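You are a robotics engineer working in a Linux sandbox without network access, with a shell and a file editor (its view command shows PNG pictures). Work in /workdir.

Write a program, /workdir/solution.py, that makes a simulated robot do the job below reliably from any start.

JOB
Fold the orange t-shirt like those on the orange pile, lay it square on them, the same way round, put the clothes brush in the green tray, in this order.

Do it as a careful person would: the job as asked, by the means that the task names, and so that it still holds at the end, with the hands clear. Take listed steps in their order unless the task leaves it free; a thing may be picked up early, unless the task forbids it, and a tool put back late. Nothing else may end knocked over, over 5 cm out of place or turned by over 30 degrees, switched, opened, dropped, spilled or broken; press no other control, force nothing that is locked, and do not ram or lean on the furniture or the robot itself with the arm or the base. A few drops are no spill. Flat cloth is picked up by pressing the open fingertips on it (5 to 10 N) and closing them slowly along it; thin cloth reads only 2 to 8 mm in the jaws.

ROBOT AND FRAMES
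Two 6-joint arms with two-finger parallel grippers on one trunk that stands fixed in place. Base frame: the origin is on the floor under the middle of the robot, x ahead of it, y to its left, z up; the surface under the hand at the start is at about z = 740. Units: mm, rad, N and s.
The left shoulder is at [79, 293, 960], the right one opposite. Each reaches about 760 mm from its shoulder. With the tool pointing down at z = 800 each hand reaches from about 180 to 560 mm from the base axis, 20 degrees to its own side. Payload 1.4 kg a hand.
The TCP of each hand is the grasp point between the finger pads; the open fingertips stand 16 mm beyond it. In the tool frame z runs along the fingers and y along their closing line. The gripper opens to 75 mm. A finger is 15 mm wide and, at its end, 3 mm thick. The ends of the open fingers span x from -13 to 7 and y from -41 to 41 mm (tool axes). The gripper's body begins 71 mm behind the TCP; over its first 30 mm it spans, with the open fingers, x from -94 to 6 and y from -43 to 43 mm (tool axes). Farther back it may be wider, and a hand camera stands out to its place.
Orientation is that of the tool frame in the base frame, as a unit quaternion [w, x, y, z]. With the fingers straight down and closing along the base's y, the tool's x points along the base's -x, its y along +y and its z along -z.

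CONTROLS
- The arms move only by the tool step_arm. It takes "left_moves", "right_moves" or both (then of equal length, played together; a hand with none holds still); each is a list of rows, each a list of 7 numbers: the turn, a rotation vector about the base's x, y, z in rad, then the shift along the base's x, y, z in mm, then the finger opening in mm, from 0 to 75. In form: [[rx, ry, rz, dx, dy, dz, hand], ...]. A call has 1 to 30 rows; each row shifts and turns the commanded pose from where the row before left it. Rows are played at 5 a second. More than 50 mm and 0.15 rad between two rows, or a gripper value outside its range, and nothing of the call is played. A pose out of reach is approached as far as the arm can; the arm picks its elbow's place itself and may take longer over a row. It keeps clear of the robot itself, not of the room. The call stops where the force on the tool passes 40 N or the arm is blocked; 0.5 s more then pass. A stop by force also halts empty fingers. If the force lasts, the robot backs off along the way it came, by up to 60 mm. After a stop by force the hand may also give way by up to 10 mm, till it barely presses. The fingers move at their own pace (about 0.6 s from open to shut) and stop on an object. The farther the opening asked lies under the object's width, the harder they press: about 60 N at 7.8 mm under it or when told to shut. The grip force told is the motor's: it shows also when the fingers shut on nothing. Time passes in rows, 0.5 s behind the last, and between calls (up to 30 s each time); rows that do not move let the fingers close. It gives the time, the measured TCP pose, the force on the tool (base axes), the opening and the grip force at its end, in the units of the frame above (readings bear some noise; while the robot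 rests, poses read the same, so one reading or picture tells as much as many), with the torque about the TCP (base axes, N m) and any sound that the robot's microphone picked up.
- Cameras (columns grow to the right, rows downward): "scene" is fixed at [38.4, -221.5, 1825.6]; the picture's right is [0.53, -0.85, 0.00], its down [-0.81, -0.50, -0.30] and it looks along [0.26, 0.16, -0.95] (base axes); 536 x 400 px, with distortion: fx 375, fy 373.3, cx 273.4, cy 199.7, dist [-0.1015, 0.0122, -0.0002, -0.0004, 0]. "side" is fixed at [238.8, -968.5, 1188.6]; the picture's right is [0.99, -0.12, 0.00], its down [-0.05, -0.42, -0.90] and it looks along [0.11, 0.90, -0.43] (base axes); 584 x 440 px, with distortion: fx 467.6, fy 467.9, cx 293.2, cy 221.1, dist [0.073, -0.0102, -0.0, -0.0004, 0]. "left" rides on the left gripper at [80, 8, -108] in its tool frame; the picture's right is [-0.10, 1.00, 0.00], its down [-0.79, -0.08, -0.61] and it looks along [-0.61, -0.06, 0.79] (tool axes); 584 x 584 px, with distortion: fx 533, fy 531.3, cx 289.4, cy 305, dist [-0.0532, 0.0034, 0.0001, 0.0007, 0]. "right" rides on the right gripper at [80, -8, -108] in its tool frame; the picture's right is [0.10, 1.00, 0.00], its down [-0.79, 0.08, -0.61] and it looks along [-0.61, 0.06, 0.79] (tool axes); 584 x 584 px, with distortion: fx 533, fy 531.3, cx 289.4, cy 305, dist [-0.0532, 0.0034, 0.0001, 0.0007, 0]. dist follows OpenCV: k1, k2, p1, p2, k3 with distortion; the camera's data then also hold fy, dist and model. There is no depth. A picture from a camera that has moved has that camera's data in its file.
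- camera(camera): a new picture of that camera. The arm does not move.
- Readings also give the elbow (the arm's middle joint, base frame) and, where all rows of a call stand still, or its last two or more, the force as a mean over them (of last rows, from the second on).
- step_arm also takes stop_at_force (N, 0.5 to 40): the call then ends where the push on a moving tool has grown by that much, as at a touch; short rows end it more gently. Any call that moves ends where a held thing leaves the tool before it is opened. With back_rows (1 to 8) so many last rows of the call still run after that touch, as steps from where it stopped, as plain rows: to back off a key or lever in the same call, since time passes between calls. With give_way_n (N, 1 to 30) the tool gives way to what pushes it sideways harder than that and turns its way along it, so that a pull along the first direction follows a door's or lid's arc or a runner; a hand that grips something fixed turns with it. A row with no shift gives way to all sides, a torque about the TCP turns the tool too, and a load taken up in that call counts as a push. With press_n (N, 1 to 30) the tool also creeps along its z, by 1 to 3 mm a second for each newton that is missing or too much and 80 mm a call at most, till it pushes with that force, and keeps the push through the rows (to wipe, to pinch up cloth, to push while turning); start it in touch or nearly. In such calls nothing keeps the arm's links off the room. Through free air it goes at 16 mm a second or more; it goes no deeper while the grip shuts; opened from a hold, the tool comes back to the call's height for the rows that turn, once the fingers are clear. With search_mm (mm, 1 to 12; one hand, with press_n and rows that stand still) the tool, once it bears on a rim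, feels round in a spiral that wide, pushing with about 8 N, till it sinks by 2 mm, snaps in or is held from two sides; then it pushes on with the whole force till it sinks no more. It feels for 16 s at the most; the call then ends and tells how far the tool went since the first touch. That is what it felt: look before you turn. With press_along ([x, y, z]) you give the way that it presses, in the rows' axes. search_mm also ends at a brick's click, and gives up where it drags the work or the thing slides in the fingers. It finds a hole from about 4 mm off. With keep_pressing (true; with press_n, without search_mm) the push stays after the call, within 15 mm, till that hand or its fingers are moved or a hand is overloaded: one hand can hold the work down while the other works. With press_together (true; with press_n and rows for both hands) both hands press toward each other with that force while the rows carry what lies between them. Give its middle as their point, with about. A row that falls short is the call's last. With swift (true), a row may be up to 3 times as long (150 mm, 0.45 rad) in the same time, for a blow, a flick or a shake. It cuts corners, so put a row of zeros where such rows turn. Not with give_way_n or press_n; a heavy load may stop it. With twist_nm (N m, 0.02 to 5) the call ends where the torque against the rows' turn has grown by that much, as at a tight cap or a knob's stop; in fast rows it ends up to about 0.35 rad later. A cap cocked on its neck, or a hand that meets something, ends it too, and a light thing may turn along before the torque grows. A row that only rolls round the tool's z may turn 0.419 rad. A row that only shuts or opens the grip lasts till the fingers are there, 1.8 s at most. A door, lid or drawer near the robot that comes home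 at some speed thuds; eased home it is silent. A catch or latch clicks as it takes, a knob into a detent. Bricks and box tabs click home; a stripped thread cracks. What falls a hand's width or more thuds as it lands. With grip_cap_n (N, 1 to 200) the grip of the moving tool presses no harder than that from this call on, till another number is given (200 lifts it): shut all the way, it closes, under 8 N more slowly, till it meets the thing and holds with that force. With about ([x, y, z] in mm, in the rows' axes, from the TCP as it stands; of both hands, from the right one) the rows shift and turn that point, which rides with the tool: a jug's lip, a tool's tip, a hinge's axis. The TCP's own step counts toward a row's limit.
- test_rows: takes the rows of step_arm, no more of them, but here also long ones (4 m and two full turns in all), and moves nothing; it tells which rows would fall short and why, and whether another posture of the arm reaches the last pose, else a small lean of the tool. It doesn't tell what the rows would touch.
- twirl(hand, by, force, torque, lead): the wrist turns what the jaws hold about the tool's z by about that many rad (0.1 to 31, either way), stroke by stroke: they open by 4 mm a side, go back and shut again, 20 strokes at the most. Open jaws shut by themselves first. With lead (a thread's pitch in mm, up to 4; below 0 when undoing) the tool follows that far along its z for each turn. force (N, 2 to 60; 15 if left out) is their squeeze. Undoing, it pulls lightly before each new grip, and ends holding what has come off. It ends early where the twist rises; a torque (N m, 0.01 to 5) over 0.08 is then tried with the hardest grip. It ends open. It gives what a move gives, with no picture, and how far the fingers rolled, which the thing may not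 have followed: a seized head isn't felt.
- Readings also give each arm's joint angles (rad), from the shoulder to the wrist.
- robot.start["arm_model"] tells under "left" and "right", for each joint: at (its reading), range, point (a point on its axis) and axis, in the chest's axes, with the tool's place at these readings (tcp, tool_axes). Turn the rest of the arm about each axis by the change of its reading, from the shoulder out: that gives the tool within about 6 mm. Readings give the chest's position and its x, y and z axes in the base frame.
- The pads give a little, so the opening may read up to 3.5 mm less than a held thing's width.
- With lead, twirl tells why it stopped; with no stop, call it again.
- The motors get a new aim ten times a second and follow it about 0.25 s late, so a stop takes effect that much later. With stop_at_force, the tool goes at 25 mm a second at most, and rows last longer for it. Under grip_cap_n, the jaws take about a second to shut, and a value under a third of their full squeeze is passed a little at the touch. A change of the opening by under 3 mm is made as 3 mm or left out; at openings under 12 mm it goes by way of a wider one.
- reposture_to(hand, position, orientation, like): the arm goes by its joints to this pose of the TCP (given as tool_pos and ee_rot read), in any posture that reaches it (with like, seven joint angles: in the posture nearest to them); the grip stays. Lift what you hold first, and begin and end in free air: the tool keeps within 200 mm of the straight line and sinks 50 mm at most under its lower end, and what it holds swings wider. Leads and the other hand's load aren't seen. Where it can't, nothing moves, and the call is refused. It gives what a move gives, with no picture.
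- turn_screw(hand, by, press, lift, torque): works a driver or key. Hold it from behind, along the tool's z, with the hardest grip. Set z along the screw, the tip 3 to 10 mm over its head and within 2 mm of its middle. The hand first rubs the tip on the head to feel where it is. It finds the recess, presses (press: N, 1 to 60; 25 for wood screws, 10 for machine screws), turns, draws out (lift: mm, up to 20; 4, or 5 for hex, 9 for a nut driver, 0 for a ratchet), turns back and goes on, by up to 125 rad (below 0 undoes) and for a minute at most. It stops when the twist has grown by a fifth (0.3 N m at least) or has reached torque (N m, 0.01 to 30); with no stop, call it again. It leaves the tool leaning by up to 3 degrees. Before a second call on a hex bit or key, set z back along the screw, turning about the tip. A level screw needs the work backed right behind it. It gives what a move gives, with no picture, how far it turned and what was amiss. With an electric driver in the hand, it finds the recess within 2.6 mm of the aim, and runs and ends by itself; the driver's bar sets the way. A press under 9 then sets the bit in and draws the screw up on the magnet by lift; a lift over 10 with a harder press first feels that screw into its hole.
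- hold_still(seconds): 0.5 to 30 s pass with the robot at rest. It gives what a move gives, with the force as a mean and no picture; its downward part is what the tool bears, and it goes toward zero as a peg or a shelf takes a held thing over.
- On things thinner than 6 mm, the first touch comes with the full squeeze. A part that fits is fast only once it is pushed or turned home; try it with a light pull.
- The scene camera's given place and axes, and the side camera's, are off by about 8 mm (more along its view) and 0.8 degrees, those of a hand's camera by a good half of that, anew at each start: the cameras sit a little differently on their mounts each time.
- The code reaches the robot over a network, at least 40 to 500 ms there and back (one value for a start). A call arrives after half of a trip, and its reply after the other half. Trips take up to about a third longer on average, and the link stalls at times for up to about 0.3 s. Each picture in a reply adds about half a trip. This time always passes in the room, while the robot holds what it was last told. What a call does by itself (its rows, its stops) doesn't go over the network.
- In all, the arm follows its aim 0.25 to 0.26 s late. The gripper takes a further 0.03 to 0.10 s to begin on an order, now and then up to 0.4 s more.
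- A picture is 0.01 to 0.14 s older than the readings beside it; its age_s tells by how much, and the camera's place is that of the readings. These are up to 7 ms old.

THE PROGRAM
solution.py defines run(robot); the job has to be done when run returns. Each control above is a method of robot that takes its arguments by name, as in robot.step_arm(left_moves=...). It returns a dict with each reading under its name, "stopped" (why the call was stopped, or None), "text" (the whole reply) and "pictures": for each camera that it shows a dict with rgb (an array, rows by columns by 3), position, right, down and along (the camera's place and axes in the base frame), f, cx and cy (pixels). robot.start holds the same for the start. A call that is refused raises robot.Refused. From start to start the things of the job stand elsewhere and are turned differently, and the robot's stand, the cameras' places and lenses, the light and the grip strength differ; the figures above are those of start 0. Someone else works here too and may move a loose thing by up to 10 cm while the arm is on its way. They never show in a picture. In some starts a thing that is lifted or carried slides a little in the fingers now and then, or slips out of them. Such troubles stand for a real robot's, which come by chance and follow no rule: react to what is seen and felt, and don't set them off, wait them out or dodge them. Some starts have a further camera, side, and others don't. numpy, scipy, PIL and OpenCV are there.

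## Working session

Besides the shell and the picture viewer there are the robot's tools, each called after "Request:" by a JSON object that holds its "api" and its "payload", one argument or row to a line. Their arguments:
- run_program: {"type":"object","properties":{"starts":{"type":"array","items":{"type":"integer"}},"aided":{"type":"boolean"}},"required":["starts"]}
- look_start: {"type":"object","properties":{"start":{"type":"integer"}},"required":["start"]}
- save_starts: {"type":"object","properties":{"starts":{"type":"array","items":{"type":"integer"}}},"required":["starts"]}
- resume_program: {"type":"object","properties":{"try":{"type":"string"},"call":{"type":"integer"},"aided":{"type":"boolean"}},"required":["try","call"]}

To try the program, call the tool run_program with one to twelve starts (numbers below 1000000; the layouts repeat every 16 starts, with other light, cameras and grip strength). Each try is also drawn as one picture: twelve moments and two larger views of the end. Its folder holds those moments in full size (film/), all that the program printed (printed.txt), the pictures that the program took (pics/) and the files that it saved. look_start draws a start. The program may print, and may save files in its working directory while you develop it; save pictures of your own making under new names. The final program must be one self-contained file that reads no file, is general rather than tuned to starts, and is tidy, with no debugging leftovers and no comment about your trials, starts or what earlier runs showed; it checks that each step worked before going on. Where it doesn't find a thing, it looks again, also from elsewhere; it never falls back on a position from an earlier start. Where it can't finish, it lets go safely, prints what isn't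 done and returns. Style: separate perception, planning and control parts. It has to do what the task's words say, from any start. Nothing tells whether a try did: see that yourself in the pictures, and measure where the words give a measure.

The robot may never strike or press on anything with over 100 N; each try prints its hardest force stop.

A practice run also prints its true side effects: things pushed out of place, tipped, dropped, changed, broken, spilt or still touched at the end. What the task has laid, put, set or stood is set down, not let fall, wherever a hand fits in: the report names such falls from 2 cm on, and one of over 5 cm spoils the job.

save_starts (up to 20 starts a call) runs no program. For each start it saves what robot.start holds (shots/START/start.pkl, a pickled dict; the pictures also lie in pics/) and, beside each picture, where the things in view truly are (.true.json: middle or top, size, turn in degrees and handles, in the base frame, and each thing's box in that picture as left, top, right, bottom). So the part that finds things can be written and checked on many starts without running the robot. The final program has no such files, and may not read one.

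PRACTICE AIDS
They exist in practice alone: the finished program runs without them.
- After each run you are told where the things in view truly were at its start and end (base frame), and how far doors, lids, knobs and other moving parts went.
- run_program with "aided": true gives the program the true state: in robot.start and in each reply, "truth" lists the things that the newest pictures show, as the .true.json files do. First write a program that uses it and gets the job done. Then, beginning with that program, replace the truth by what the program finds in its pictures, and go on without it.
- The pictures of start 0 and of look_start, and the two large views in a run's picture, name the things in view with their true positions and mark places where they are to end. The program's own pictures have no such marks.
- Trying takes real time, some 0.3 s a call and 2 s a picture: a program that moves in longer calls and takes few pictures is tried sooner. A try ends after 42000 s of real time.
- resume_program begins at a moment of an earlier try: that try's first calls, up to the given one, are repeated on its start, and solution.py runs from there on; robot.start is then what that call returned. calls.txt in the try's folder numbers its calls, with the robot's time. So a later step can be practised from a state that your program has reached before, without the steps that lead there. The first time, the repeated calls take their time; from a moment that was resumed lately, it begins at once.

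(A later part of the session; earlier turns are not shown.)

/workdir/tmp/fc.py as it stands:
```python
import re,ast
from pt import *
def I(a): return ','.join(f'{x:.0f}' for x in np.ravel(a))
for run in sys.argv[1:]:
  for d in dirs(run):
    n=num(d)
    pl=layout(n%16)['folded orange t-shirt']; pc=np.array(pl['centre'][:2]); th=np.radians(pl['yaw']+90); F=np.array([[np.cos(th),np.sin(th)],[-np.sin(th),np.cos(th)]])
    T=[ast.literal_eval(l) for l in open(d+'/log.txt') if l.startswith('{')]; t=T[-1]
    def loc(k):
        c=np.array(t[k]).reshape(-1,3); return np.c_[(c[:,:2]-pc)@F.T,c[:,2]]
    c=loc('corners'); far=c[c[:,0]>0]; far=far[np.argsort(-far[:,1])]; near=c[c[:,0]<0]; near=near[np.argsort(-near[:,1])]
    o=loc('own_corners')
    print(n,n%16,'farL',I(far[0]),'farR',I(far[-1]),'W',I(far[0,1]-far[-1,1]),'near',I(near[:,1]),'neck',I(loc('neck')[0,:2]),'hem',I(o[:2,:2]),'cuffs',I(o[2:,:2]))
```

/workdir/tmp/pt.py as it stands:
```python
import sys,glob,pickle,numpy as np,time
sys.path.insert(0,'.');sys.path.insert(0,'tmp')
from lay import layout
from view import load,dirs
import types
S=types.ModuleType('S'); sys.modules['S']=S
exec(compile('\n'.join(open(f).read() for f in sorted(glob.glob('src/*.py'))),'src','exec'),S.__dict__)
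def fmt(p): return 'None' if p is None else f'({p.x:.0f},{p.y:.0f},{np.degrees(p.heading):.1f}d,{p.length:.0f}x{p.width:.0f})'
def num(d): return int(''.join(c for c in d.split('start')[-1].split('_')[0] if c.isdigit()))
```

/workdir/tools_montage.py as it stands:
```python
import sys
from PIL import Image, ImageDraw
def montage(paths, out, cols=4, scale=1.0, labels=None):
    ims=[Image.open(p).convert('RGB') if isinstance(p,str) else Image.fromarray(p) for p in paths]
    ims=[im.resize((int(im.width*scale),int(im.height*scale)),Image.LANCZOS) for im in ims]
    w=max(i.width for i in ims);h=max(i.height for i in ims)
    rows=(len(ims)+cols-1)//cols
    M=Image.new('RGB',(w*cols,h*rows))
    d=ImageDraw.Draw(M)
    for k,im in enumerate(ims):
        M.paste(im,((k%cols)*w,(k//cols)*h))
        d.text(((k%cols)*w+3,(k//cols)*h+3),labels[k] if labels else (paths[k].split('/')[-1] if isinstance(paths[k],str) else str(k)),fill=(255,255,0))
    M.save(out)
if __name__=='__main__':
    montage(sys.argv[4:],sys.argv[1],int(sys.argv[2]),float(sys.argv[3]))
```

```bash
cd /workdir && cat src/4_job.py; cat exp/dbg.py; cat mk2.py
```

```text
# ---------------------------------------------------------------------------- the job

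@dataclass(frozen=True)
class Pinch:
    opening: float
    force: float
    thickness: float    # the least that the fingers hold if they have all layers
    creep: float = 0.0  # how far that force pushes leaning fingertips ahead


SHIRT_PINCH = Pinch(50.0, 10.0, 2.6)
STRIP_PINCH = Pinch(OPEN, 15.0, 5.5, 3.0)
WAD = 16.0              # fingers that stay wider than this have jammed
COLLAR_PLACE = np.array([-2.0, -1.0])       # of a shirt that lies square, from the collar below it
COLLAR_PLAYS = (11.0, 14.0, 14.0)           # for each lay; every new one loosens the flaps a little
MOST_AIM = np.array([20.0, 50.0])


class Job:
    def __init__(self, robot):
        self.rig = Rig(robot)
        self.arms = self.rig.arms
        self.scene = robot.start["pictures"]["scene"]
        self.middle_shift = np.zeros(3)     # corrections of the scene camera's place,
        self.pile_shift = np.zeros(3)       # as found at the shirt and at the pile
        self.flat = self.pile = None

    # ---- looking

    def views(self, patches, shift):
        """Views of some patches: by the scene camera with the arms out of its way, then by the hands."""
        for park in plan_parks(self.arms, np.array(self.scene["position"]), patches):
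            if self.rig.off(park) > 20:
                self.rig.travel(park)
            self.scene = self.rig.picture("scene")
            yield View(self.scene, shift)
        for outward in (-45, -15, 15):
            self.rig.travel({side: rest_pose(self.arms, side, outward).shifted(UP * 100) for side in SIDES})
            for side in SIDES:
                yield self.rig.hand_view(side)

    def find(self, name, finder, patches, shift):
        for view in self.views(patches, shift):
            found = finder(view)
            if found is not None:
                return found
        raise Trouble(f"the {name} is not to be seen")

    def disturbed(self, colour, *patches):
        """Whether something of a colour near some patches has left its place since the last look."""
        before, now = View(self.scene), View(self.rig.picture("scene"))
        return any(has_moved(before, now, around(patch, 130), colour) for patch in patches)

    def touch_print(self, side, spot, yaw, shift):
        """Rest the open fingers on a print; gives the touched spot and the scene camera's correction there."""
        pose = self.arms[side].fit(Pose(spot, yaw, rad(5)), (0.3, 0.5, 3.0))
        self.rig.travel({side: pose.shifted(UP * 14)}, {side: OPEN})
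        self.rig.press([side], 5)
        close, spot = self.rig.hand_view(side, find_mount=True), self.rig.pose(side).tip
        self.rig.rise([side])
        error = scene_error(View(self.scene, shift), close, spot, CLOTH if spot[2] < TABLE + 20 else spot[2] - 3)
        return spot, shift if error is None else shift + error

    def find_garment(self, guess, align=square_up):
        def finder(view):
            points = garment_points(view, guess, self.pile)
            return None if points is None else align(points, guess)

        return self.find("shirt", finder, [around(guess, 40), self.pile], self.middle_shift)

    def find_pile(self, garment):
        return self.find("pile", partial(find_pile, guess=self.pile), [around(garment, 40), self.pile], self.pile_shift)

    def survey(self):
        """Find the shirt and the pile; a touch tells the pile's height and the scene camera's error."""
        found = [FIRST_LOOK]
        for _ in range(2):
            found = self.find("shirt with its pile", find_garments, found, self.middle_shift)
        flat, pile = found
        pile = find_pile(View(self.scene), replace(pile, z=TABLE + 40)) or pile
        spot, self.pile_shift = self.touch_print("right", find_print(View(self.scene), pile), pile.heading, np.zeros(3))
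        self.middle_shift = self.pile_shift
        self.flat = flat.shifted(self.middle_shift)
        self.pile = replace(pile, z=spot[2] - 3).shifted(self.pile_shift)

    def match_hands(self, shirt):
        """Let both hands touch the shirt's print, and bring their readings and the scene camera together."""
        spot = find_print(View(self.scene, self.middle_shift), shirt)
        shifts = {}
        for side, wish in fold_pinches(shirt, SIDE_FOLDS[0].line, shirt.width).items():
            _, shifts[side] = self.touch_print(side, spot, wish.yaw, self.middle_shift)
            self.rig.travel({side: rest_pose(self.arms, side)})
        shift = sum(shifts.values()) / 2
        for side in SIDES:
            self.rig.correct(side, shift - shifts[side])
        self.pile_shift = self.pile_shift + self.rig.bias["right"]
        shirt, self.middle_shift = shirt.shifted(shift - self.middle_shift), shift
        return shirt

    # ---- the shirt

    def approach(self, garment, stage_for, openings, align=square_up):
        """Bring the hands over a garment, anew if it or the pile is moved meanwhile; gives where it lies."""
        for attempt in range(3):
            if attempt:
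                self.pile = self.find_pile(garment)
                garment = self.find_garment(garment, align)
            self.rig.travel(shifted(stage_for(garment), UP * 30), openings)
            if not self.disturbed(Plan.orange, garment, self.pile):
                break
        return garment

    def slide(self, garment, goal, holds_on, openings, bulge=0.0):
        """Slide a garment over the table till it lies near enough at goal."""
        for _ in range(3):
            garment = self.approach(garment, lambda it: plan_slide(self.arms, it, goal, holds_on(it))[0], openings)
            self.rig.slide(plan_slide(self.arms, garment, goal, holds_on(garment), bulge), 4)
            garment = self.find_garment(goal)
            turn, shift = wrap(garment.heading - goal.heading), garment.centre - goal.centre
            if abs(turn) < rad(12) and np.linalg.norm(shift) < 45:
                return garment
            bulge = 0.0
        raise Trouble("the shirt does not slide into place")

    def take(self, garment, stage_for, pinch, align=square_up):
        """Pinch all layers of a garment with both hands; gives where it lay and the pinches' poses."""
        openings = dict.fromkeys(SIDES, pinch.opening)
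        garment = self.approach(garment, lambda it: self.rig.levelled(stage_for(it)), openings, align)
        stage, empty = stage_for(garment), SIDES
        for attempt, share in enumerate((1.0, 0.75, 0.55, 0.55)):
            poses = self.rig.levelled(stage)
            self.rig.pinch({side: poses[side] for side in empty}, pinch.force + attempt, pinch.creep)
            empty = [side for side in SIDES if not share * pinch.thickness <= self.rig.width(side) < WAD]
            if not empty:
                return garment, {side: pose.shifted(UP * (self.rig.pose(side).tip[2] - pose.tip[2]))
                                 for side, pose in poses.items()}
            self.rig.smooth_out(empty, min(OPEN, pinch.opening + 7.0 * (attempt + 1)))
            for side in empty:
                stage[side] = stage[side].shifted(-0.04 * garment.local(stage[side].tip)[0] * garment.along)
        raise Trouble("the fingers get no hold of the shirt")

    def haul(self, stages, speed, pause=0):
        """Move the cloth that both hands hold, going on once after a stop if they still hold it."""
        for _ in range(2):
            stopped = self.rig.follow(stages, speed, pause)
            if min(map(self.rig.width, SIDES)) < 0.7:
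                raise Trouble("the shirt has slipped out of the fingers")
            if not stopped:
                return
            stages = stages[np.argmin([self.rig.off(stage) for stage in stages]):]

    def fold_under(self, shirt, fold, align):
        """Fold one side of the shirt under; gives where the flat shirt would lie, and what is left of it."""
        line, sign = partial(fold_pinches, line=fold.line, width=self.flat.width), np.sign(fold.line["left"])
        shirt, pinches = self.take(shirt, line, SHIRT_PINCH, align)
        lift, lay = plan_side_fold(self.arms, pinches, sign * shirt.across, fold)
        self.rig.unload(SIDES)
        self.haul(lift, 30.0, 2)
        self.haul(lay, 16.0)
        self.rig.grip(dict.fromkeys(SIDES, 30.0))
        self.rig.rise(SIDES)
        shirt = shirt.moved(across=sign * fold.overrun)
        folded = self.find_garment(shirt)
        if folded.width > fold.most_left * self.flat.width or folded.length < 0.8 * self.flat.length:
            raise Trouble("a side of the shirt is not folded under")
        return shirt, folded

    def fold_sides(self, shirt):
        """Fold the near and the far side under; gives the strip."""
        shirt, _ = self.fold_under(shirt, SIDE_FOLDS[0], square_up)
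        return self.fold_under(self.find_garment(shirt, align_to_side), SIDE_FOLDS[1], align_to_side)[1]

    def lay_on_pile(self, strip):
        """Lift the strip by its middle line and lay it on the pile, anew till the collars lie on each other."""
        self.pile = self.find_pile(strip)
        strip, _ = self.take(strip, strip_pinches, STRIP_PINCH)
        bare, aim, lay = View(self.scene, self.pile_shift), first_aim(self.arms, self.pile), None
        self.rig.unload(SIDES)
        self.haul(plan_hang(self.arms, strip, self.pile), 25.0)
        span = min(self.rig.span(), TAUT_SPAN)
        for play in COLLAR_PLAYS:
            back = lay and [shifted(stage, UP * 25) for stage in reversed(lay)]
            carry, lay, leave = plan_lay(self.arms, strip, self.pile, span, aim)
            self.haul(back + carry[-1:] if back else carry, 23.0, 3)
            self.haul(lay, 14.0)
            offset = collar_offset(bare, View(self.rig.picture("scene"), self.pile_shift), self.pile)
            if offset is None or (abs(offset - COLLAR_PLACE) < play).all():
                break
            aim = np.clip(aim + COLLAR_PLACE - offset, -MOST_AIM, MOST_AIM)
        self.rig.grip(dict.fromkeys(SIDES, 30.0))
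        self.rig.move(leave, 20.0)
        if self.find("pile", partial(overhang, pile=self.pile), [self.pile], self.pile_shift) > 70:
            raise Trouble("the shirt does not lie square on the pile")

    def stack_shirt(self):
        self.survey()
        goal = crosswise_place(self.arms, self.flat)
        shirt = self.slide(self.flat, goal, shirt_holds, dict.fromkeys(SIDES, 0.0), 10.0)
        strip = self.fold_sides(self.match_hands(shirt))
        goal = lengthwise_place(self.arms, strip, self.pile, self.flat.corners()[:, 0].min())
        self.lay_on_pile(self.slide(strip, goal, strip_holds, {"left": OPEN, "right": 0.0}))

    # ---- the brush

    def find_brush(self, expected):
        """The brush's back; it lies higher if the brush has fallen on the pile."""
        def finder(view):
            brush = find_brush(view, replace(WORKSPACE, z=TABLE + BRUSH_HEIGHT))
            if brush is not None and self.pile.holds(brush.centre):
                return find_brush(view, around(brush, 130, z=self.pile.z + PACKET + BRUSH_HEIGHT))
            return brush

        return self.find("brush", finder, [expected], self.middle_shift)

    def find_tray(self, *patches):
        tray = self.find("tray", partial(find_tray, region=replace(WORKSPACE, z=TRAY_RIM)), patches, self.pile_shift)
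        return replace(tray, z=TRAY_FLOOR)

    def take_brush(self, side, brush, place):
        """Take the brush across its middle; gives the pose that sets it down at place, or None."""
        def transfer():
            return plan_transfer(self.arms[side], replace(brush, z=brush.z - BRUSH_HEIGHT), place)

        for _ in range(3):
            pick, _ = transfer()
            self.rig.travel({side: pick.shifted(UP * 60 - 25 * direction(pick.yaw))}, {side: OPEN})
            seen = find_brush(self.rig.hand_view(side), around(brush, 130))
            if seen is None and self.disturbed(Plan.wooden, brush):
                return None
            brush, before = seen or brush, brush
            if np.linalg.norm(brush.centre - before.centre) < 12:
                break
        pick, drop = transfer()
        self.rig.move([{side: pick.shifted(UP * 35)}])
        if not self.rig.follow([{side: pick}], 8.0, stop_at_force=18):
            self.rig.grip({side: 0.0}, 4, grip_cap_n=35)
        if 20 < self.rig.width(side) < 55:
            return drop
        self.rig.grip({side: OPEN})
        self.rig.rise([side])
        return None

    def carry_brush(self, side, brush, place, in_tray):
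        """Take the brush, carry it to place and set it down, unless it slips out on the way."""
        drop = self.take_brush(side, brush, place)
        if drop is None:
            return
        held = self.rig.width(side)
        for attempt in range(3):
            if attempt:
                place, before = self.find_tray(around(place, 100)), place
                drop = self.arms[side].fit(moved_with(drop, before, place), LEVEL_JAWS)
            self.rig.follow(plan_route(self.arms, self.rig.stage([side]), {side: drop.shifted(UP * 40)}), 30.0)
            if not (in_tray and self.rig.width(side) > held / 2 and self.disturbed(Plan.greenish, place)):
                break
        if self.rig.width(side) > held / 2:
            if in_tray:
                drop = drop.shifted(place.across * tray_offset(self.rig.hand_view(side), place))
            self.rig.follow([{side: drop.shifted(UP * height)} for height in (35, 5)], 8.0, stop_at_force=18)
            self.rig.press([side], 3)
            self.rig.grip({side: held + 14})
        self.rig.rise([side])

    def stow_brush(self):
        """The left hand brings the brush into the right hand's reach, and that puts it in the tray."""
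        near_edge = self.flat.corners()[:, 0].min()
        relay = Patch(max(near_edge + 70, 330), max(0.0, self.pile.y + 220), 0.0, 120.0, 40.0, TABLE)
        expected = Patch(self.flat.x - 100, self.flat.y + 330, 0.0, 300.0, 250.0)
        for _ in range(10):
            brush = self.find_brush(expected)
            if brush.y > relay.y + 60:
                self.carry_brush("left", brush, relay, in_tray=False)
                expected = relay
                continue
            tray = self.find_tray(expected, self.pile.moved(across=-170))
            if tray.holds(brush.corners(), 6).all():
                return
            self.carry_brush("right", brush, tray, in_tray=True)
            expected = tray
        raise Trouble("the brush does not get into the tray")

    def let_go(self):
        """Set down what the hands hold, open them and draw them back."""
        holding = [side for side in SIDES if self.rig.opening[side] == 0 and self.rig.width(side) > 0.7]
        with contextlib.suppress(Trouble, self.rig.robot.Refused):
            if holding:
                self.rig.lower(holding)
        with contextlib.suppress(Trouble, self.rig.robot.Refused):
            self.rig.grip(dict.fromkeys(SIDES, OPEN))
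            self.rig.travel({side: rest_pose(self.arms, side) for side in SIDES})


def run(robot):
    job = Job(robot)
    steps = {"folding the shirt onto the pile": job.stack_shirt, "putting the brush in the tray": job.stow_brush}
    try:
        for name in list(steps):
            steps[name]()
            del steps[name]
    except (Trouble, robot.Refused) as trouble:
        print(f"Not done: {'; '.join(steps)} ({trouble}).")
        job.let_go()
import os, time, pickle
_run = run
class Spy:
    """Logs calls; hides the truth from the program."""
    def __init__(self, robot):
        self.robot, self.Refused = robot, robot.Refused
        self.start = dict(robot.start)
        self.truth = {t["name"] + ("" if "size" not in t or t.get("centre", [0, 0, 999])[2] > 760 or "folded" not in t["name"] else " low"): t for t in self.start.get("truth", [])}
        self.log = open("log.txt", "a"); self.n = 0; self.cpu = time.process_time()
    def say(self, *a):
        self.log.write(" ".join(map(str, a)) + "\n"); self.log.flush()
    def where(self):
        import sys
        f = sys._getframe(2); out = []
        while f and f.f_code.co_name != "run":
            out.append(f.f_code.co_name); f = f.f_back
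        return "<".join(n for n in out if n not in ("play", "follow", "move", "picture", "views", "find", "wrapped"))[:44]
    def step_arm(self, **kw):
        cpu = time.process_time() - self.cpu
        r = self.robot.step_arm(**kw); self.n += 1
        self.cpu = time.process_time()
        out = f"[{self.n}] {self.where()} t={r['clock']} cpu={cpu:.1f}" + (f" STOP={r['stopped'][:90]}" if r["stopped"] else "")
        for s in SIDES:
            if s + "_moves" in kw:
                w, x, y, z = r[s + "_ee_rot"]; R = Rotation.from_quat([x, y, z, w]).as_matrix()
                e = np.degrees(Rotation.from_matrix(R @ FINGERS_DOWN).as_euler("ZXY"))
                out += f" | {s[0]}{len(kw[s + '_moves'])} {np.round(np.array(r[s + '_tool_pos']) + 16 * R[:, 2]).astype(int)} {np.round([e[0], -e[2], e[1]]).astype(int)} F={np.round(r[s + '_wrist_force']).astype(int)} w={r[s + '_width']}"
        notes = [l for l in r["text"].split("\n") if l.strip() and not l.startswith(("clock", "left_", "right_", "chest", "left joints", "right joints", "stopped in", "truth"))]
        self.say(out + ("\n      NOTE " + " / ".join(notes)[:300] if notes else ""))
        return r
    def camera(self, camera):
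        r = self.robot.camera(camera=camera); self.n += 1
        self.say(f"[{self.n}] camera {camera} {self.where()}")
        for t in r.get("truth", []):
            if t["name"] == "orange shop t-shirt" and camera == "scene":
                self.say({k: v for k, v in t.items() if k != "box"})
            if t["name"] == "clothes brush":
                self.say("   brush", t["centre"], t["yaw"], t["tilt"])
        return r

def _fmt(p):
    if isinstance(p, Patch): return f"({p.x:.0f},{p.y:.0f},{p.z:.0f} {math.degrees(p.heading):.1f}d {p.length:.0f}x{p.width:.0f})"
    if isinstance(p, (tuple, list)): return " ".join(map(_fmt, p))
    if isinstance(p, np.ndarray): return str(np.round(p, 1))
    return str(p) if p is None or isinstance(p, (bool, float)) else ""

def _watch(spy, name):
    f = getattr(Job, name)
    def wrapped(self, *a, **k):
        out = f(self, *a, **k)
        spy.say("   >", name, a[0] if a and isinstance(a[0], str) else "", _fmt(out))
        return out
    setattr(Job, name, wrapped)

def run(robot):
    spy = Spy(robot)
    sid = IDS.get(tuple(int(round(x * 10)) for x in robot.start["pictures"]["scene"]["position"]), -1) if "pictures" in robot.start and "scene" in robot.start["pictures"] else -1
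    for name in ("find", "touch_print", "disturbed"):
        _watch(spy, name)
    global collar_offset
    offset_of = collar_offset
    def collar_offset(*a):
        out = offset_of(*a); spy.say("   > collar", _fmt(out)); return out
    global tray_offset
    tray_of = tray_offset
    def tray_offset(*a):
        out = tray_of(*a); spy.say("   > tray offset", out); return out
    lay = Job.lay_on_pile
    def inspect(self, strip):
        move = self.rig.move; hung = []
        def hang(stages, speed=40.0, *a, **k):
            if speed == 14.0 and not hung:
                hung.append(1)
                spy.camera("scene")
                if "side" in robot.start["pictures"]: spy.camera("side")
            move(stages, speed, *a, **k)
        self.rig.move = hang
        lay(self, strip)
        self.rig.move = move
        p = self.pile
        self.rig.travel({"left": rest_pose(self.arms, "left"), "right": self.arms["right"].fit(Pose(p.at(-85, -8, 215), p.heading, rad(-15)))}, {"right": OPEN})
        spy.camera("right")
    Job.lay_on_pile = inspect
    if "vary" in globals():
        vary(sid, spy)
    try:
        (globals().get("main") or _run)(spy)
    except Exception:
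        import traceback
        print(traceback.format_exc()[-900:])
    if any(k == "side" for k in robot.start.get("pictures", {})):
        spy.camera("side")
import sys,glob,pickle
src='\n\n'.join(open(f).read() for f in sorted(glob.glob('src/*.py')))
if sys.argv[1:]:
    ids={tuple(int(round(x*10)) for x in pickle.load(open(d+'/start.pkl','rb'))['pictures']['scene']['position']):int(d[6:]) for d in glob.glob('shots/*')}
    src+="\n\nIDS="+repr(ids)+"\n"+'\n'.join(open(f).read() for f in sys.argv[1:])
compile(src,'solution.py','exec')
open('solution.py','w').write(src)
```

```bash
cd /workdir && cat tmp/l5.py && cd tmp && python3 l5.py 0 4 8 15 3 2>&1 | cut -c1-220; cd .. && python3 mk2.py exp/dbg.py
```

```text
from t_plan import *
for i in map(int,sys.argv[1:]):
    st=pickle.load(open(f'shots/{i}/start.pkl','rb'))
    arms={s:S.Arm(st['arm_model'][s],np.array(st['chest position'])) for s in S.SIDES}
    shirt,pile,brush,tray=truth_patches(i); pile=S.replace(pile,z=771,length=186)
    cw=S.crosswise_place(arms,shirt); strip=S.replace(cw.moved(across=-25),width=156)
    lw=S.lengthwise_place(arms,strip,pile,shirt.x-shirt.length/2).moved(turn=-S.SLIDE_LAG)
    aim=S.first_aim(arms,pile); t0=time.time()
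    lift=S.plan_hang(arms,lw,pile); carry,lay,leave=S.plan_lay(arms,lw,pile,50,aim)
    rel=lambda st:' '.join(str((np.degrees(p.attitude-[pile.heading+aim[1]/210-S.SIGN[s]*np.pi/2,0,0])).round().astype(int)) for s,p in st.items())
    jump=max(np.degrees(np.linalg.norm(a[s].turn_to(b[s]))) for seq in (lift+carry+lay+leave,) for a,b in zip(seq,seq[1:]) for s in a)
    print(i,'aim',aim[1].round(),[worst(arms,x) for x in (lift,lift[-1:]+carry,lay,lay[-1:]+leave)],'start',pile.local((lay[0]['left'].tip+lay[0]['right'].tip)/2),'hang',att(lift[-1]),'|',rel(lay[0]),'|',rel(lay[5]),'|',rel(lay[-1]),'jump',round(jump),round(time.time()-t0,1))
Traceback (most recent call last):
  File "/workdir/tmp/l5.py", line 1, in <module>
    from t_plan import *
  File "/workdir/tmp/t_plan.py", line 1, in <module>
    from pt import *
  File "/workdir/tmp/pt.py", line 3, in <module>
    from lay import layout
  File "/workdir/tmp/lay.py", line 2, in <module>
    from base import *
ModuleNotFoundError: No module named 'base'
```

```bash
cd /workdir && python3 tmp/l5.py 0 4 8 15 3 2>&1 | cut -c1-220; ls -la solution.py
```

```text
0 aim 30.0 [6, 8, 7, 7] start [143.  -6.] hang [-103   72    2] [64 72  0] | [ 0 72 18] [-38  68 -17] | [ 0 68 18] [-49  62 -16] | [ 0 44 18] [-39  38 -15] jump 14 0.5
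4 aim 36.0 [8, 8, 7, 7] start [117.  26.] hang [-96  72   0] [84 72  0] | [19 89 25] [-33  70 -24] | [ 0 68 18] [-38  64 -15] | [-3 46 20] [-28  40 -16] jump 19 0.8
8 aim 29.0 [7, 8, 6, 7] start [143.  -5.] hang [-102   72    1] [64 72  0] | [ 0 72 18] [-29  69 -17] | [ 0 68 18] [-38  62 -10] | [ 0 44 18] [-23  38 -11] jump 15 0.4
15 aim 36.0 [6, 8, 8, 7] start [137.  -2.] hang [-105   72    0] [64 72  0] | [14 84 25] [-34  69 -17] | [ 0 68 18] [-42  63 -14] | [ 0 44 18] [-31  39 -16] jump 14 0.6
3 aim 2.0 [8, 8, 8, 51] start [143.  14.] hang [-91  72   3] [74 72  0] | [ 3 72 19] [-11  72 -20] | [ 0 68 18] [ -4  67 -18] | [ 0 44 18] [  0  44 -18] jump 13 0.4
-rw-r--r-- 1 agent agent 64697 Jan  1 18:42 solution.py
```

Request:
{"api": "run_program", "payload": {
  "starts": [96,100,101,104,111,102,115,119,98,106,110,105],
  "aided": true
}}

```text
start 96: the program ran to its end; ended at 274 s after 117 calls; force stops 0; side effects: none; picture: runs/027_start96/film.png
truly, at the start (base frame, mm): orange shop t-shirt middle [462.0, 35.0, 742.0], its own corners (two of the hem, then the upper outer ends) [[672.0, -109.0, 742.0], [662.0, 192.0, 743.0], [353.0, 261.0, 743.0], [369.0, -199.0, 743.0]], the middle of its top edge [282.0, 29.0, 742.0], 100% lying open; clothes brush middle [363.0, 385.0, 755.0], turned -51.0 degrees; green tray top [405.0, -495.0, 744.0], turned -90.0 degrees; folded orange t-shirt middle [377.0, -326.0, 770.0], turned -76.0 degrees; folded orange t-shirt middle [384.0, -327.0, 750.0], turned -78.0 degrees
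truly, at the end (base frame, mm): orange shop t-shirt middle [361.0, -320.0, 794.0], its own corners (two of the hem, then the upper outer ends) [[424.0, -283.0, 794.0], [469.0, -331.0, 790.0], [392.0, -281.0, 800.0], [419.0, -338.0, 797.0]], the middle of its top edge [452.0, -303.0, 790.0], 27% lying open; clothes brush middle [408.0, -496.0, 759.0], turned -92.0 degrees; green tray top [405.0, -495.0, 744.0], turned -90.0 degrees; green tray middle [405.0, -495.0, 750.0], turned -90.0 degrees; folded orange t-shirt middle [377.0, -326.0, 770.0], turned -76.0 degrees; folded orange t-shirt middle [384.0, -327.0, 750.0], turned -78.0 degrees

start 100: the program ran to its end; ended at 264 s after 119 calls; force stops 0; side effects: none; picture: runs/027_start100/film.png
truly, at the start (base frame, mm): orange shop t-shirt middle [562.0, -15.0, 742.0], its own corners (two of the hem, then the upper outer ends) [[772.0, -159.0, 742.0], [762.0, 142.0, 743.0], [453.0, 211.0, 743.0], [469.0, -249.0, 743.0]], the middle of its top edge [382.0, -21.0, 742.0], 100% lying open; clothes brush middle [419.0, 388.0, 755.0], turned -3.0 degrees; green tray top [505.0, -545.0, 744.0], turned -90.0 degrees; folded orange t-shirt middle [478.0, -362.0, 770.0], turned -85.0 degrees; folded orange t-shirt middle [485.0, -367.0, 750.0], turned -88.0 degrees
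truly, at the end (base frame, mm): orange shop t-shirt middle [471.0, -354.0, 798.0], its own corners (two of the hem, then the upper outer ends) [[540.0, -332.0, 793.0], [567.0, -414.0, 782.0], [505.0, -308.0, 804.0], [516.0, -380.0, 804.0]], the middle of its top edge [558.0, -353.0, 785.0], 26% lying open; clothes brush middle [504.0, -546.0, 759.0], turned -92.0 degrees; green tray top [505.0, -545.0, 744.0], turned -90.0 degrees; folded orange t-shirt middle [478.0, -362.0, 770.0], turned -85.0 degrees; folded orange t-shirt middle [485.0, -367.0, 750.0], turned -88.0 degrees; green tray middle [505.0, -545.0, 750.0], turned -90.0 degrees

start 101: the program ran to its end; ended at 286 s after 124 calls; force stops 0; side effects: none; picture: runs/027_start101/film.png
truly, at the start (base frame, mm): orange shop t-shirt middle [462.0, 35.0, 742.0], its own corners (two of the hem, then the upper outer ends) [[672.0, -109.0, 742.0], [662.0, 192.0, 743.0], [353.0, 261.0, 743.0], [369.0, -199.0, 743.0]], the middle of its top edge [282.0, 29.0, 742.0], 100% lying open; clothes brush middle [415.0, 429.0, 755.0], turned -62.0 degrees; green tray top [405.0, -495.0, 744.0], turned -90.0 degrees; folded orange t-shirt middle [384.0, -318.0, 770.0], turned -87.0 degrees; folded orange t-shirt middle [391.0, -324.0, 750.0], turned -90.0 degrees; green tray middle [405.0, -495.0, 750.0], turned -90.0 degrees
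truly, at the end (base frame, mm): orange shop t-shirt middle [377.0, -318.0, 793.0], its own corners (two of the hem, then the upper outer ends) [[461.0, -266.0, 786.0], [478.0, -339.0, 786.0], [456.0, -320.0, 790.0], [423.0, -321.0, 800.0]], the middle of its top edge [464.0, -306.0, 791.0], 28% lying open; clothes brush middle [403.0, -493.0, 759.0], turned -91.0 degrees; green tray top [405.0, -495.0, 744.0], turned -90.0 degrees; green tray middle [405.0, -495.0, 750.0], turned -90.0 degrees; folded orange t-shirt middle [384.0, -318.0, 770.0], turned -87.0 degrees; folded orange t-shirt middle [391.0, -324.0, 750.0], turned -90.0 degrees

start 104: the program ran to its end; ended at 19 s after 8 calls; force stops 1, the hardest at 40 N; side effects: none; picture: runs/027_start104/film.png
truly, at the start (base frame, mm): orange shop t-shirt middle [412.0, 35.0, 742.0], its own corners (two of the hem, then the upper outer ends) [[622.0, -109.0, 742.0], [612.0, 192.0, 743.0], [303.0, 261.0, 743.0], [319.0, -199.0, 743.0]], the middle of its top edge [232.0, 29.0, 742.0], 100% lying open; clothes brush middle [251.0, 339.0, 755.0], turned 148.0 degrees; green tray top [355.0, -495.0, 744.0], turned -90.0 degrees; folded orange t-shirt middle [333.0, -319.0, 770.0], turned -93.0 degrees; folded orange t-shirt middle [338.0, -326.0, 750.0], turned -96.0 degrees; green tray middle [355.0, -495.0, 750.0], turned -90.0 degrees
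truly, at the end (base frame, mm): orange shop t-shirt middle [412.0, 35.0, 742.0], its own corners (two of the hem, then the upper outer ends) [[622.0, -109.0, 742.0], [612.0, 192.0, 743.0], [303.0, 261.0, 743.0], [319.0, -199.0, 743.0]], the middle of its top edge [232.0, 29.0, 742.0], 100% lying open; clothes brush middle [251.0, 339.0, 755.0], turned 148.0 degrees; green tray top [355.0, -495.0, 744.0], turned -90.0 degrees; folded orange t-shirt middle [333.0, -319.0, 770.0], turned -93.0 degrees; folded orange t-shirt middle [339.0, -326.0, 750.0], turned -96.0 degrees; green tray middle [355.0, -495.0, 750.0], turned -90.0 degrees
Not done: folding the shirt onto the pile; putting the brush in the tray (stopped in row 4 (right hand): the force on the tool passed its limit at 40 N (the readings are from after the stop); the commanded pose is now the measured one).

start 111: the program ran to its end; ended at 258 s after 116 calls; force stops 0; side effects: none; picture: runs/027_start111/film.png
truly, at the start (base frame, mm): orange shop t-shirt middle [462.0, -15.0, 742.0], its own corners (two of the hem, then the upper outer ends) [[672.0, -159.0, 742.0], [662.0, 142.0, 743.0], [353.0, 211.0, 743.0], [369.0, -249.0, 743.0]], the middle of its top edge [282.0, -21.0, 742.0], 100% lying open; clothes brush middle [451.0, 314.0, 755.0], turned -77.0 degrees; green tray top [405.0, -545.0, 744.0], turned -90.0 degrees; folded orange t-shirt middle [395.0, -363.0, 770.0], turned -89.0 degrees; folded orange t-shirt middle [402.0, -369.0, 750.0], turned -91.0 degrees; green tray middle [405.0, -545.0, 750.0], turned -90.0 degrees
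truly, at the end (base frame, mm): orange shop t-shirt middle [393.0, -355.0, 797.0], its own corners (two of the hem, then the upper outer ends) [[466.0, -341.0, 790.0], [493.0, -362.0, 793.0], [445.0, -327.0, 802.0], [454.0, -372.0, 807.0]], the middle of its top edge [484.0, -359.0, 800.0], 25% lying open; clothes brush middle [402.0, -544.0, 759.0], turned -90.0 degrees; green tray top [405.0, -545.0, 744.0], turned -90.0 degrees; folded orange t-shirt middle [395.0, -363.0, 770.0], turned -89.0 degrees; folded orange t-shirt middle [402.0, -369.0, 750.0], turned -91.0 degrees; green tray middle [405.0, -545.0, 750.0], turned -90.0 degrees

start 102: the program ran to its end; ended at 298 s after 126 calls; force stops 0; side effects: none; picture: runs/027_start102/film.png
truly, at the start (base frame, mm): orange shop t-shirt middle [562.0, 85.0, 742.0], its own corners (two of the hem, then the upper outer ends) [[772.0, -59.0, 742.0], [762.0, 242.0, 743.0], [453.0, 311.0, 743.0], [469.0, -149.0, 743.0]], the middle of its top edge [382.0, 79.0, 742.0], 100% lying open; clothes brush middle [483.0, 399.0, 755.0], turned 127.0 degrees; green tray top [505.0, -445.0, 744.0], turned -90.0 degrees; folded orange t-shirt middle [495.0, -268.0, 770.0], turned -98.0 degrees; folded orange t-shirt middle [498.0, -275.0, 750.0], turned -100.0 degrees; green tray middle [505.0, -445.0, 750.0], turned -90.0 degrees
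truly, at the end (base frame, mm): orange shop t-shirt middle [473.0, -256.0, 795.0], its own corners (two of the hem, then the upper outer ends) [[554.0, -226.0, 786.0], [531.0, -325.0, 785.0], [524.0, -237.0, 795.0], [531.0, -293.0, 784.0]], the middle of its top edge [576.0, -270.0, 782.0], 30% lying open; clothes brush middle [504.0, -444.0, 759.0], turned 96.0 degrees; green tray top [505.0, -445.0, 744.0], turned -90.0 degrees; green tray middle [505.0, -445.0, 750.0], turned -90.0 degrees

start 115: the program ran to its end; ended at 298 s after 126 calls; force stops 0; side effects: none; picture: runs/027_start115/film.png
truly, at the start (base frame, mm): orange shop t-shirt middle [562.0, 185.0, 742.0], its own corners (two of the hem, then the upper outer ends) [[772.0, 41.0, 742.0], [762.0, 342.0, 743.0], [453.0, 411.0, 743.0], [469.0, -49.0, 743.0]], the middle of its top edge [382.0, 179.0, 742.0], 100% lying open; clothes brush middle [480.0, 567.0, 755.0], turned -38.0 degrees; green tray top [505.0, -345.0, 744.0], turned -90.0 degrees; folded orange t-shirt middle [496.0, -166.0, 770.0], turned -86.0 degrees; folded orange t-shirt middle [503.0, -171.0, 750.0], turned -88.0 degrees; green tray middle [505.0, -345.0, 750.0], turned -90.0 degrees
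truly, at the end (base frame, mm): orange shop t-shirt middle [494.0, -157.0, 798.0], its own corners (two of the hem, then the upper outer ends) [[556.0, -129.0, 789.0], [588.0, -171.0, 788.0], [567.0, -137.0, 791.0], [533.0, -190.0, 798.0]], the middle of its top edge [585.0, -134.0, 784.0], 25% lying open; clothes brush middle [494.0, -344.0, 759.0], turned -84.0 degrees; green tray top [505.0, -345.0, 744.0], turned -90.0 degrees; green tray middle [505.0, -345.0, 750.0], turned -90.0 degrees; folded orange t-shirt middle [496.0, -166.0, 770.0], turned -86.0 degrees; folded orange t-shirt middle [503.0, -171.0, 750.0], turned -88.0 degrees

start 119: the program ran to its end; ended at 302 s after 121 calls; force stops 0; side effects: none; picture: runs/027_start119/film.png
truly, at the start (base frame, mm): orange shop t-shirt middle [462.0, 185.0, 742.0], its own corners (two of the hem, then the upper outer ends) [[672.0, 41.0, 742.0], [662.0, 342.0, 743.0], [353.0, 411.0, 743.0], [369.0, -49.0, 743.0]], the middle of its top edge [282.0, 179.0, 742.0], 100% lying open; clothes brush middle [413.0, 521.0, 755.0], turned 136.0 degrees; green tray top [405.0, -345.0, 744.0], turned -90.0 degrees; folded orange t-shirt middle [382.0, -177.0, 770.0], turned -83.0 degrees; folded orange t-shirt middle [389.0, -180.0, 750.0], turned -85.0 degrees; green tray middle [405.0, -345.0, 750.0], turned -90.0 degrees
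truly, at the end (base frame, mm): orange shop t-shirt middle [376.0, -170.0, 794.0], its own corners (two of the hem, then the upper outer ends) [[438.0, -76.0, 784.0], [490.0, -177.0, 787.0], [399.0, -122.0, 787.0], [427.0, -210.0, 796.0]], the middle of its top edge [469.0, -157.0, 788.0], 28% lying open; clothes brush middle [404.0, -345.0, 759.0], turned 90.0 degrees; green tray top [405.0, -345.0, 744.0], turned -90.0 degrees; green tray middle [405.0, -345.0, 750.0], turned -90.0 degrees; folded orange t-shirt middle [382.0, -177.0, 770.0], turned -83.0 degrees; folded orange t-shirt middle [389.0, -180.0, 750.0], turned -85.0 degrees

start 98: the program ran to its end; ended at 250 s after 116 calls; force stops 0; side effects: none; picture: runs/027_start98/film.png
truly, at the start (base frame, mm): orange shop t-shirt middle [462.0, 85.0, 742.0], its own corners (two of the hem, then the upper outer ends) [[672.0, -59.0, 742.0], [662.0, 242.0, 743.0], [353.0, 311.0, 743.0], [369.0, -149.0, 743.0]], the middle of its top edge [282.0, 79.0, 742.0], 100% lying open; clothes brush middle [437.0, 406.0, 755.0], turned -51.0 degrees; green tray top [405.0, -445.0, 744.0], turned -90.0 degrees; folded orange t-shirt middle [399.0, -264.0, 770.0], turned -84.0 degrees; folded orange t-shirt middle [406.0, -268.0, 750.0], turned -87.0 degrees; green tray middle [405.0, -445.0, 750.0], turned -90.0 degrees
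truly, at the end (base frame, mm): orange shop t-shirt middle [398.0, -262.0, 795.0], its own corners (two of the hem, then the upper outer ends) [[491.0, -232.0, 795.0], [493.0, -265.0, 795.0], [440.0, -229.0, 792.0], [432.0, -306.0, 803.0]], the middle of its top edge [487.0, -247.0, 800.0], 25% lying open; clothes brush middle [401.0, -445.0, 759.0], turned -90.0 degrees; green tray top [405.0, -445.0, 744.0], turned -90.0 degrees; folded orange t-shirt middle [399.0, -265.0, 770.0], turned -84.0 degrees; folded orange t-shirt middle [406.0, -268.0, 750.0], turned -87.0 degrees; green tray middle [405.0, -445.0, 750.0], turned -90.0 degrees

start 106: the program ran to its end; ended at 308 s after 129 calls; force stops 0; side effects: none; picture: runs/027_start106/film.png
truly, at the start (base frame, mm): orange shop t-shirt middle [512.0, 35.0, 742.0], its own corners (two of the hem, then the upper outer ends) [[722.0, -109.0, 742.0], [712.0, 192.0, 743.0], [403.0, 261.0, 743.0], [419.0, -199.0, 743.0]], the middle of its top edge [332.0, 29.0, 742.0], 100% lying open; clothes brush middle [400.0, 377.0, 755.0], turned 156.0 degrees; green tray top [455.0, -495.0, 744.0], turned -90.0 degrees; folded orange t-shirt middle [433.0, -318.0, 770.0], turned -94.0 degrees; folded orange t-shirt middle [438.0, -325.0, 750.0], turned -97.0 degrees
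truly, at the end (base frame, mm): orange shop t-shirt middle [421.0, -313.0, 795.0], its own corners (two of the hem, then the upper outer ends) [[491.0, -291.0, 788.0], [510.0, -344.0, 786.0], [466.0, -282.0, 796.0], [469.0, -366.0, 796.0]], the middle of its top edge [516.0, -322.0, 784.0], 26% lying open; clothes brush middle [452.0, -493.0, 759.0], turned 89.0 degrees; green tray top [455.0, -495.0, 744.0], turned -90.0 degrees; folded orange t-shirt middle [433.0, -318.0, 770.0], turned -94.0 degrees; green tray middle [455.0, -495.0, 750.0], turned -90.0 degrees; folded orange t-shirt middle [438.0, -325.0, 750.0], turned -97.0 degrees

start 110: the program ran to its end; ended at 287 s after 121 calls; force stops 0; side effects: none; picture: runs/027_start110/film.png
truly, at the start (base frame, mm): orange shop t-shirt middle [412.0, 135.0, 742.0], its own corners (two of the hem, then the upper outer ends) [[622.0, -9.0, 742.0], [612.0, 292.0, 743.0], [303.0, 361.0, 743.0], [319.0, -99.0, 743.0]], the middle of its top edge [232.0, 129.0, 742.0], 100% lying open; clothes brush middle [256.0, 396.0, 755.0], turned -179.0 degrees; green tray top [355.0, -395.0, 744.0], turned -90.0 degrees; folded orange t-shirt middle [338.0, -214.0, 770.0], turned -83.0 degrees; folded orange t-shirt middle [345.0, -216.0, 750.0], turned -85.0 degrees; green tray middle [355.0, -395.0, 750.0], turned -90.0 degrees; folded blue t-shirt middle [697.0, 501.0, 769.0], turned -89.0 degrees; folded blue t-shirt middle [705.0, 492.0, 749.0], turned -91.0 degrees
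truly, at the end (base frame, mm): orange shop t-shirt middle [328.0, -216.0, 794.0], its own corners (two of the hem, then the upper outer ends) [[416.0, -194.0, 790.0], [430.0, -247.0, 788.0], [366.0, -199.0, 789.0], [362.0, -262.0, 795.0]], the middle of its top edge [418.0, -206.0, 792.0], 26% lying open; clothes brush middle [352.0, -394.0, 759.0], turned 89.0 degrees; green tray top [355.0, -395.0, 744.0], turned -90.0 degrees; green tray middle [355.0, -395.0, 750.0], turned -90.0 degrees; crushed cardboard box middle [184.0, -850.0, 870.0], turned 0.0 degrees; folded orange t-shirt middle [338.0, -214.0, 770.0], turned -83.0 degrees; folded orange t-shirt middle [345.0, -217.0, 750.0], turned -85.0 degrees

start 105: the program ran to its end; ended at 309 s after 116 calls; force stops 0; side effects: none; picture: runs/027_start105/film.png
truly, at the start (base frame, mm): orange shop t-shirt middle [562.0, 135.0, 742.0], its own corners (two of the hem, then the upper outer ends) [[772.0, -9.0, 742.0], [762.0, 292.0, 743.0], [453.0, 361.0, 743.0], [469.0, -99.0, 743.0]], the middle of its top edge [382.0, 129.0, 742.0], 100% lying open; clothes brush middle [456.0, 459.0, 755.0], turned 80.0 degrees; green tray top [505.0, -395.0, 744.0], turned -90.0 degrees; folded orange t-shirt middle [454.0, -214.0, 770.0], turned -87.0 degrees; folded orange t-shirt middle [461.0, -221.0, 750.0], turned -89.0 degrees
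truly, at the end (base frame, mm): orange shop t-shirt middle [443.0, -214.0, 797.0], its own corners (two of the hem, then the upper outer ends) [[504.0, -191.0, 794.0], [533.0, -244.0, 787.0], [488.0, -195.0, 793.0], [490.0, -251.0, 801.0]], the middle of its top edge [534.0, -209.0, 783.0], 26% lying open; clothes brush middle [504.0, -395.0, 759.0], turned 93.0 degrees; green tray top [505.0, -395.0, 744.0], turned -90.0 degrees; green tray middle [505.0, -395.0, 750.0], turned -90.0 degrees; folded orange t-shirt middle [453.0, -215.0, 770.0], turned -87.0 degrees; folded orange t-shirt middle [461.0, -221.0, 750.0], turned -89.0 degrees
```

```bash
cd /workdir && cat runs/027_start104/log.txt | cut -c1-260; python3 tmp/fc.py 027; python3 tmp/ly2.py 027; python3 pk.py 027
```

```text
[1] travel<survey<stack_shirt t=3.8 cpu=0.0 | l16 [264 335 961] [10  5  0] F=[1 0 0] w=75.0 | r16 [  95 -503  958] [-80   5   0] F=[ 0 -1  1] w=75.0
[2] camera scene survey<stack_shirt
{'name': 'orange shop t-shirt', 'centre': [412.0, 35.0, 742.0], 'corners': [[612.0, 192.0, 743.0], [303.0, 261.0, 743.0], [319.0, -199.0, 743.0], [622.0, -109.0, 742.0]], 'top_z': 748.0, 'own_corners': [[622.0, -109.0, 742.0], [612.0, 192.0, 743.0], [303.0, 26
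   brush [251.0, 339.0, 755.0] 148.0 0
   > find shirt with its pile (421,52,742 -177.3d 389x296) (375,-305,742 87.5d 180x133)
[3] camera scene survey<stack_shirt
{'name': 'orange shop t-shirt', 'centre': [412.0, 35.0, 742.0], 'corners': [[612.0, 192.0, 743.0], [303.0, 261.0, 743.0], [319.0, -199.0, 743.0], [622.0, -109.0, 742.0]], 'top_z': 748.0, 'own_corners': [[622.0, -109.0, 742.0], [612.0, 192.0, 743.0], [303.0, 26
   brush [251.0, 339.0, 755.0] 148.0 0
   > find shirt with its pile (421,52,742 -177.3d 389x296) (375,-305,742 87.5d 180x133)
[4] travel<touch_print<survey<stack_shirt t=11.1 cpu=0.5 | r30 [ 338 -313  869] [82  5  0] F=[-3  0  0] w=75.0
[5] travel<touch_print<survey<stack_shirt t=12.6 cpu=0.0 STOP=stopped in row 4 (right hand): the force on the tool passed its limit at 40 N (the reading | r4 [ 348 -304  780] [87  5  0] F=[ 0  1 -1] w=75.0
      NOTE stops so far: 1, the hardest at 40 N
[6] grip<let_go t=13.6 cpu=0.0 | l2 [263 336 961] [10  5  0] F=[1 0 0] w=75.0 | r2 [ 349 -304  780] [87  5  0] F=[ 0  0 -1] w=75.0
      NOTE stops so far: 1, the hardest at 40 N
[7] travel<let_go t=18.8 cpu=0.0 | l22 [260 335 961] [10  5  0] F=[-2 -1 -1] w=75.0 | r22 [ 263 -332  961] [-10   5   0] F=[1 1 0] w=75.0
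      NOTE stops so far: 1, the hardest at 40 N
[8] camera side 
   brush [251.0, 339.0, 755.0] 148.0 0
96 0 farL 62,103,795 farR 67,-88,788 W 191 near 84,-67 neck 78,4 hem 56,30,88,-27 cuffs 25,40,38,-22
98 2 farL 73,91,789 farR 83,-79,796 W 170 near 76,-66 neck 89,8 hem 95,22,93,-11 cuffs 44,31,28,-45
100 4 farL 80,93,793 farR 74,-80,797 W 173 near 86,-59 neck 80,2 hem 64,24,84,-60 cuffs 32,51,36,-21
101 5 farL 59,92,793 farR 68,-104,779 W 196 near 80,-70 neck 81,8 hem 80,48,93,-26 cuffs 72,-6,39,-5
102 6 farL 76,102,791 farR 58,-83,785 W 184 near 84,-70 neck 80,9 hem 53,50,44,-51 cuffs 24,35,39,-20
104 8 farL 252,525,743 farR 278,225,742 W 300 near 578,119 neck -119,342 hem 278,225,252,525 cuffs -60,578,-20,119
105 9 farL 71,90,788 farR 84,-80,793 W 170 near 68,-78 neck 80,1 hem 51,20,77,-34 cuffs 35,17,34,-39
106 10 farL 77,85,794 farR 78,-83,790 W 167 near 67,-65 neck 83,2 hem 56,31,79,-21 cuffs 30,38,39,-45
110 14 farL 74,82,799 farR 79,-88,789 W 170 near 82,-63 neck 80,-2 hem 80,10,87,-44 cuffs 30,11,18,-51
111 15 farL 65,97,780 farR 81,-82,797 W 179 near 73,-58 neck 89,2 hem 71,21,98,-1 cuffs 51,35,59,-10
115 3 farL 75,99,792 farR 91,-77,786 W 176 near 66,-67 neck 91,26 hem 62,33,91,-11 cuffs 73,24,35,-27
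119 7 farL 55,109,761 farR 105,-47,790 W 156 near 66,-77 neck 89,9 hem 68,93,107,-13 cuffs 24,53,41,-38
== 96 0
  start 137,1 s56 t7 L9,72,19 R-31,69,-15 end -75,10 s54 t11 | neck 77,4 hem 72,2 far 103,-87 near 87,-62 o0.25 z823
== 98 2
  start 143,-18 s43 t-0 L5,72,20 R-19,69,-15 end -66,-7 s43 t3 | neck 88,7 hem 94,5 far 91,-80 near 76,-72 o0.23 z819
== 100 4
  start 109,21 s47 t14 L32,96,23 R-25,71,-24 end -73,-0 s44 t11 | neck 81,-6 hem 73,-19 far 86,-85 near 80,-65 o0.23 z820
== 101 5
  start 142,-0 s57 t-0 L11,72,20 R-23,70,-14 end -67,6 s58 t4 | neck 73,11 hem 79,15 far 92,-102 near 80,-75 o0.25 z838
  start 140,2 s56 t-0 L9,72,18 R-22,69,-15 end -59,6 s58 t1 | neck 80,8 hem 85,11 far 79,-105 near 81,-76 o0.25 z837
== 102 6
  start 122,12 s59 t4 L38,84,29 R-11,72,-19 end -76,11 s62 t2 | neck 91,29 hem 49,-9 far 111,-65 near 91,-67 o0.28 z830
  start 116,33 s60 t-0 L31,79,29 R-8,71,-19 end -86,4 s62 t-5 | neck 79,8 hem 48,-2 far 99,-84 near 90,-74 o0.28 z833
== 104 8
== 105 9
  start 134,10 s58 t-3 L4,71,20 R-12,71,-17 end -72,1 s59 t0 | neck 79,-0 hem 63,-7 far 90,-80 near 78,-74 o0.24 z832
== 106 10
  start 125,-10 s49 t11 L31,86,26 R-20,70,-12 end -71,2 s49 t10 | neck 84,25 hem 74,17 far 105,-68 near 76,-60 o0.24 z823
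  start 122,1 s50 t6 L28,82,26 R-15,68,-17 end -77,-1 s48 t5 | neck 82,3 hem 66,6 far 86,-83 near 72,-63 o0.24 z823
== 110 14
  start 134,-0 s51 t1 L3,73,20 R-15,71,-13 end -75,-5 s48 t3 | neck 79,-6 hem 84,-17 far 78,-88 near 77,-70 o0.23 z824
== 111 15
  start 123,-6 s47 t15 L26,90,22 R-26,70,-18 end -69,-4 s43 t10 | neck 88,0 hem 84,10 far 97,-84 near 72,-57 o0.23 z827
== 115 3
  start 143,23 s59 t-6 L7,72,20 R-13,72,-19 end -65,6 s58 t-4 | neck 76,67 hem 69,9 far 130,-42 near 79,-53 o0.22 z846
  start 142,56 s57 t-19 L4,73,21 R-12,72,-18 end -56,-8 s59 t-16 | neck 91,26 hem 76,11 far 99,-77 near 61,-65 o0.23 z842
== 119 7
  start 137,16 s62 t-4 L0,71,21 R-9,72,-15 end -71,-1 s62 t-1 | neck 78,-14 hem 73,25 far 101,-88 near 71,-84 o0.26 z830
  start 138,2 s61 t6 L6,71,18 R-9,71,-17 end -58,7 s61 t5 | neck 89,9 hem 88,40 far 111,-47 near 78,-79 o0.25 z830
```

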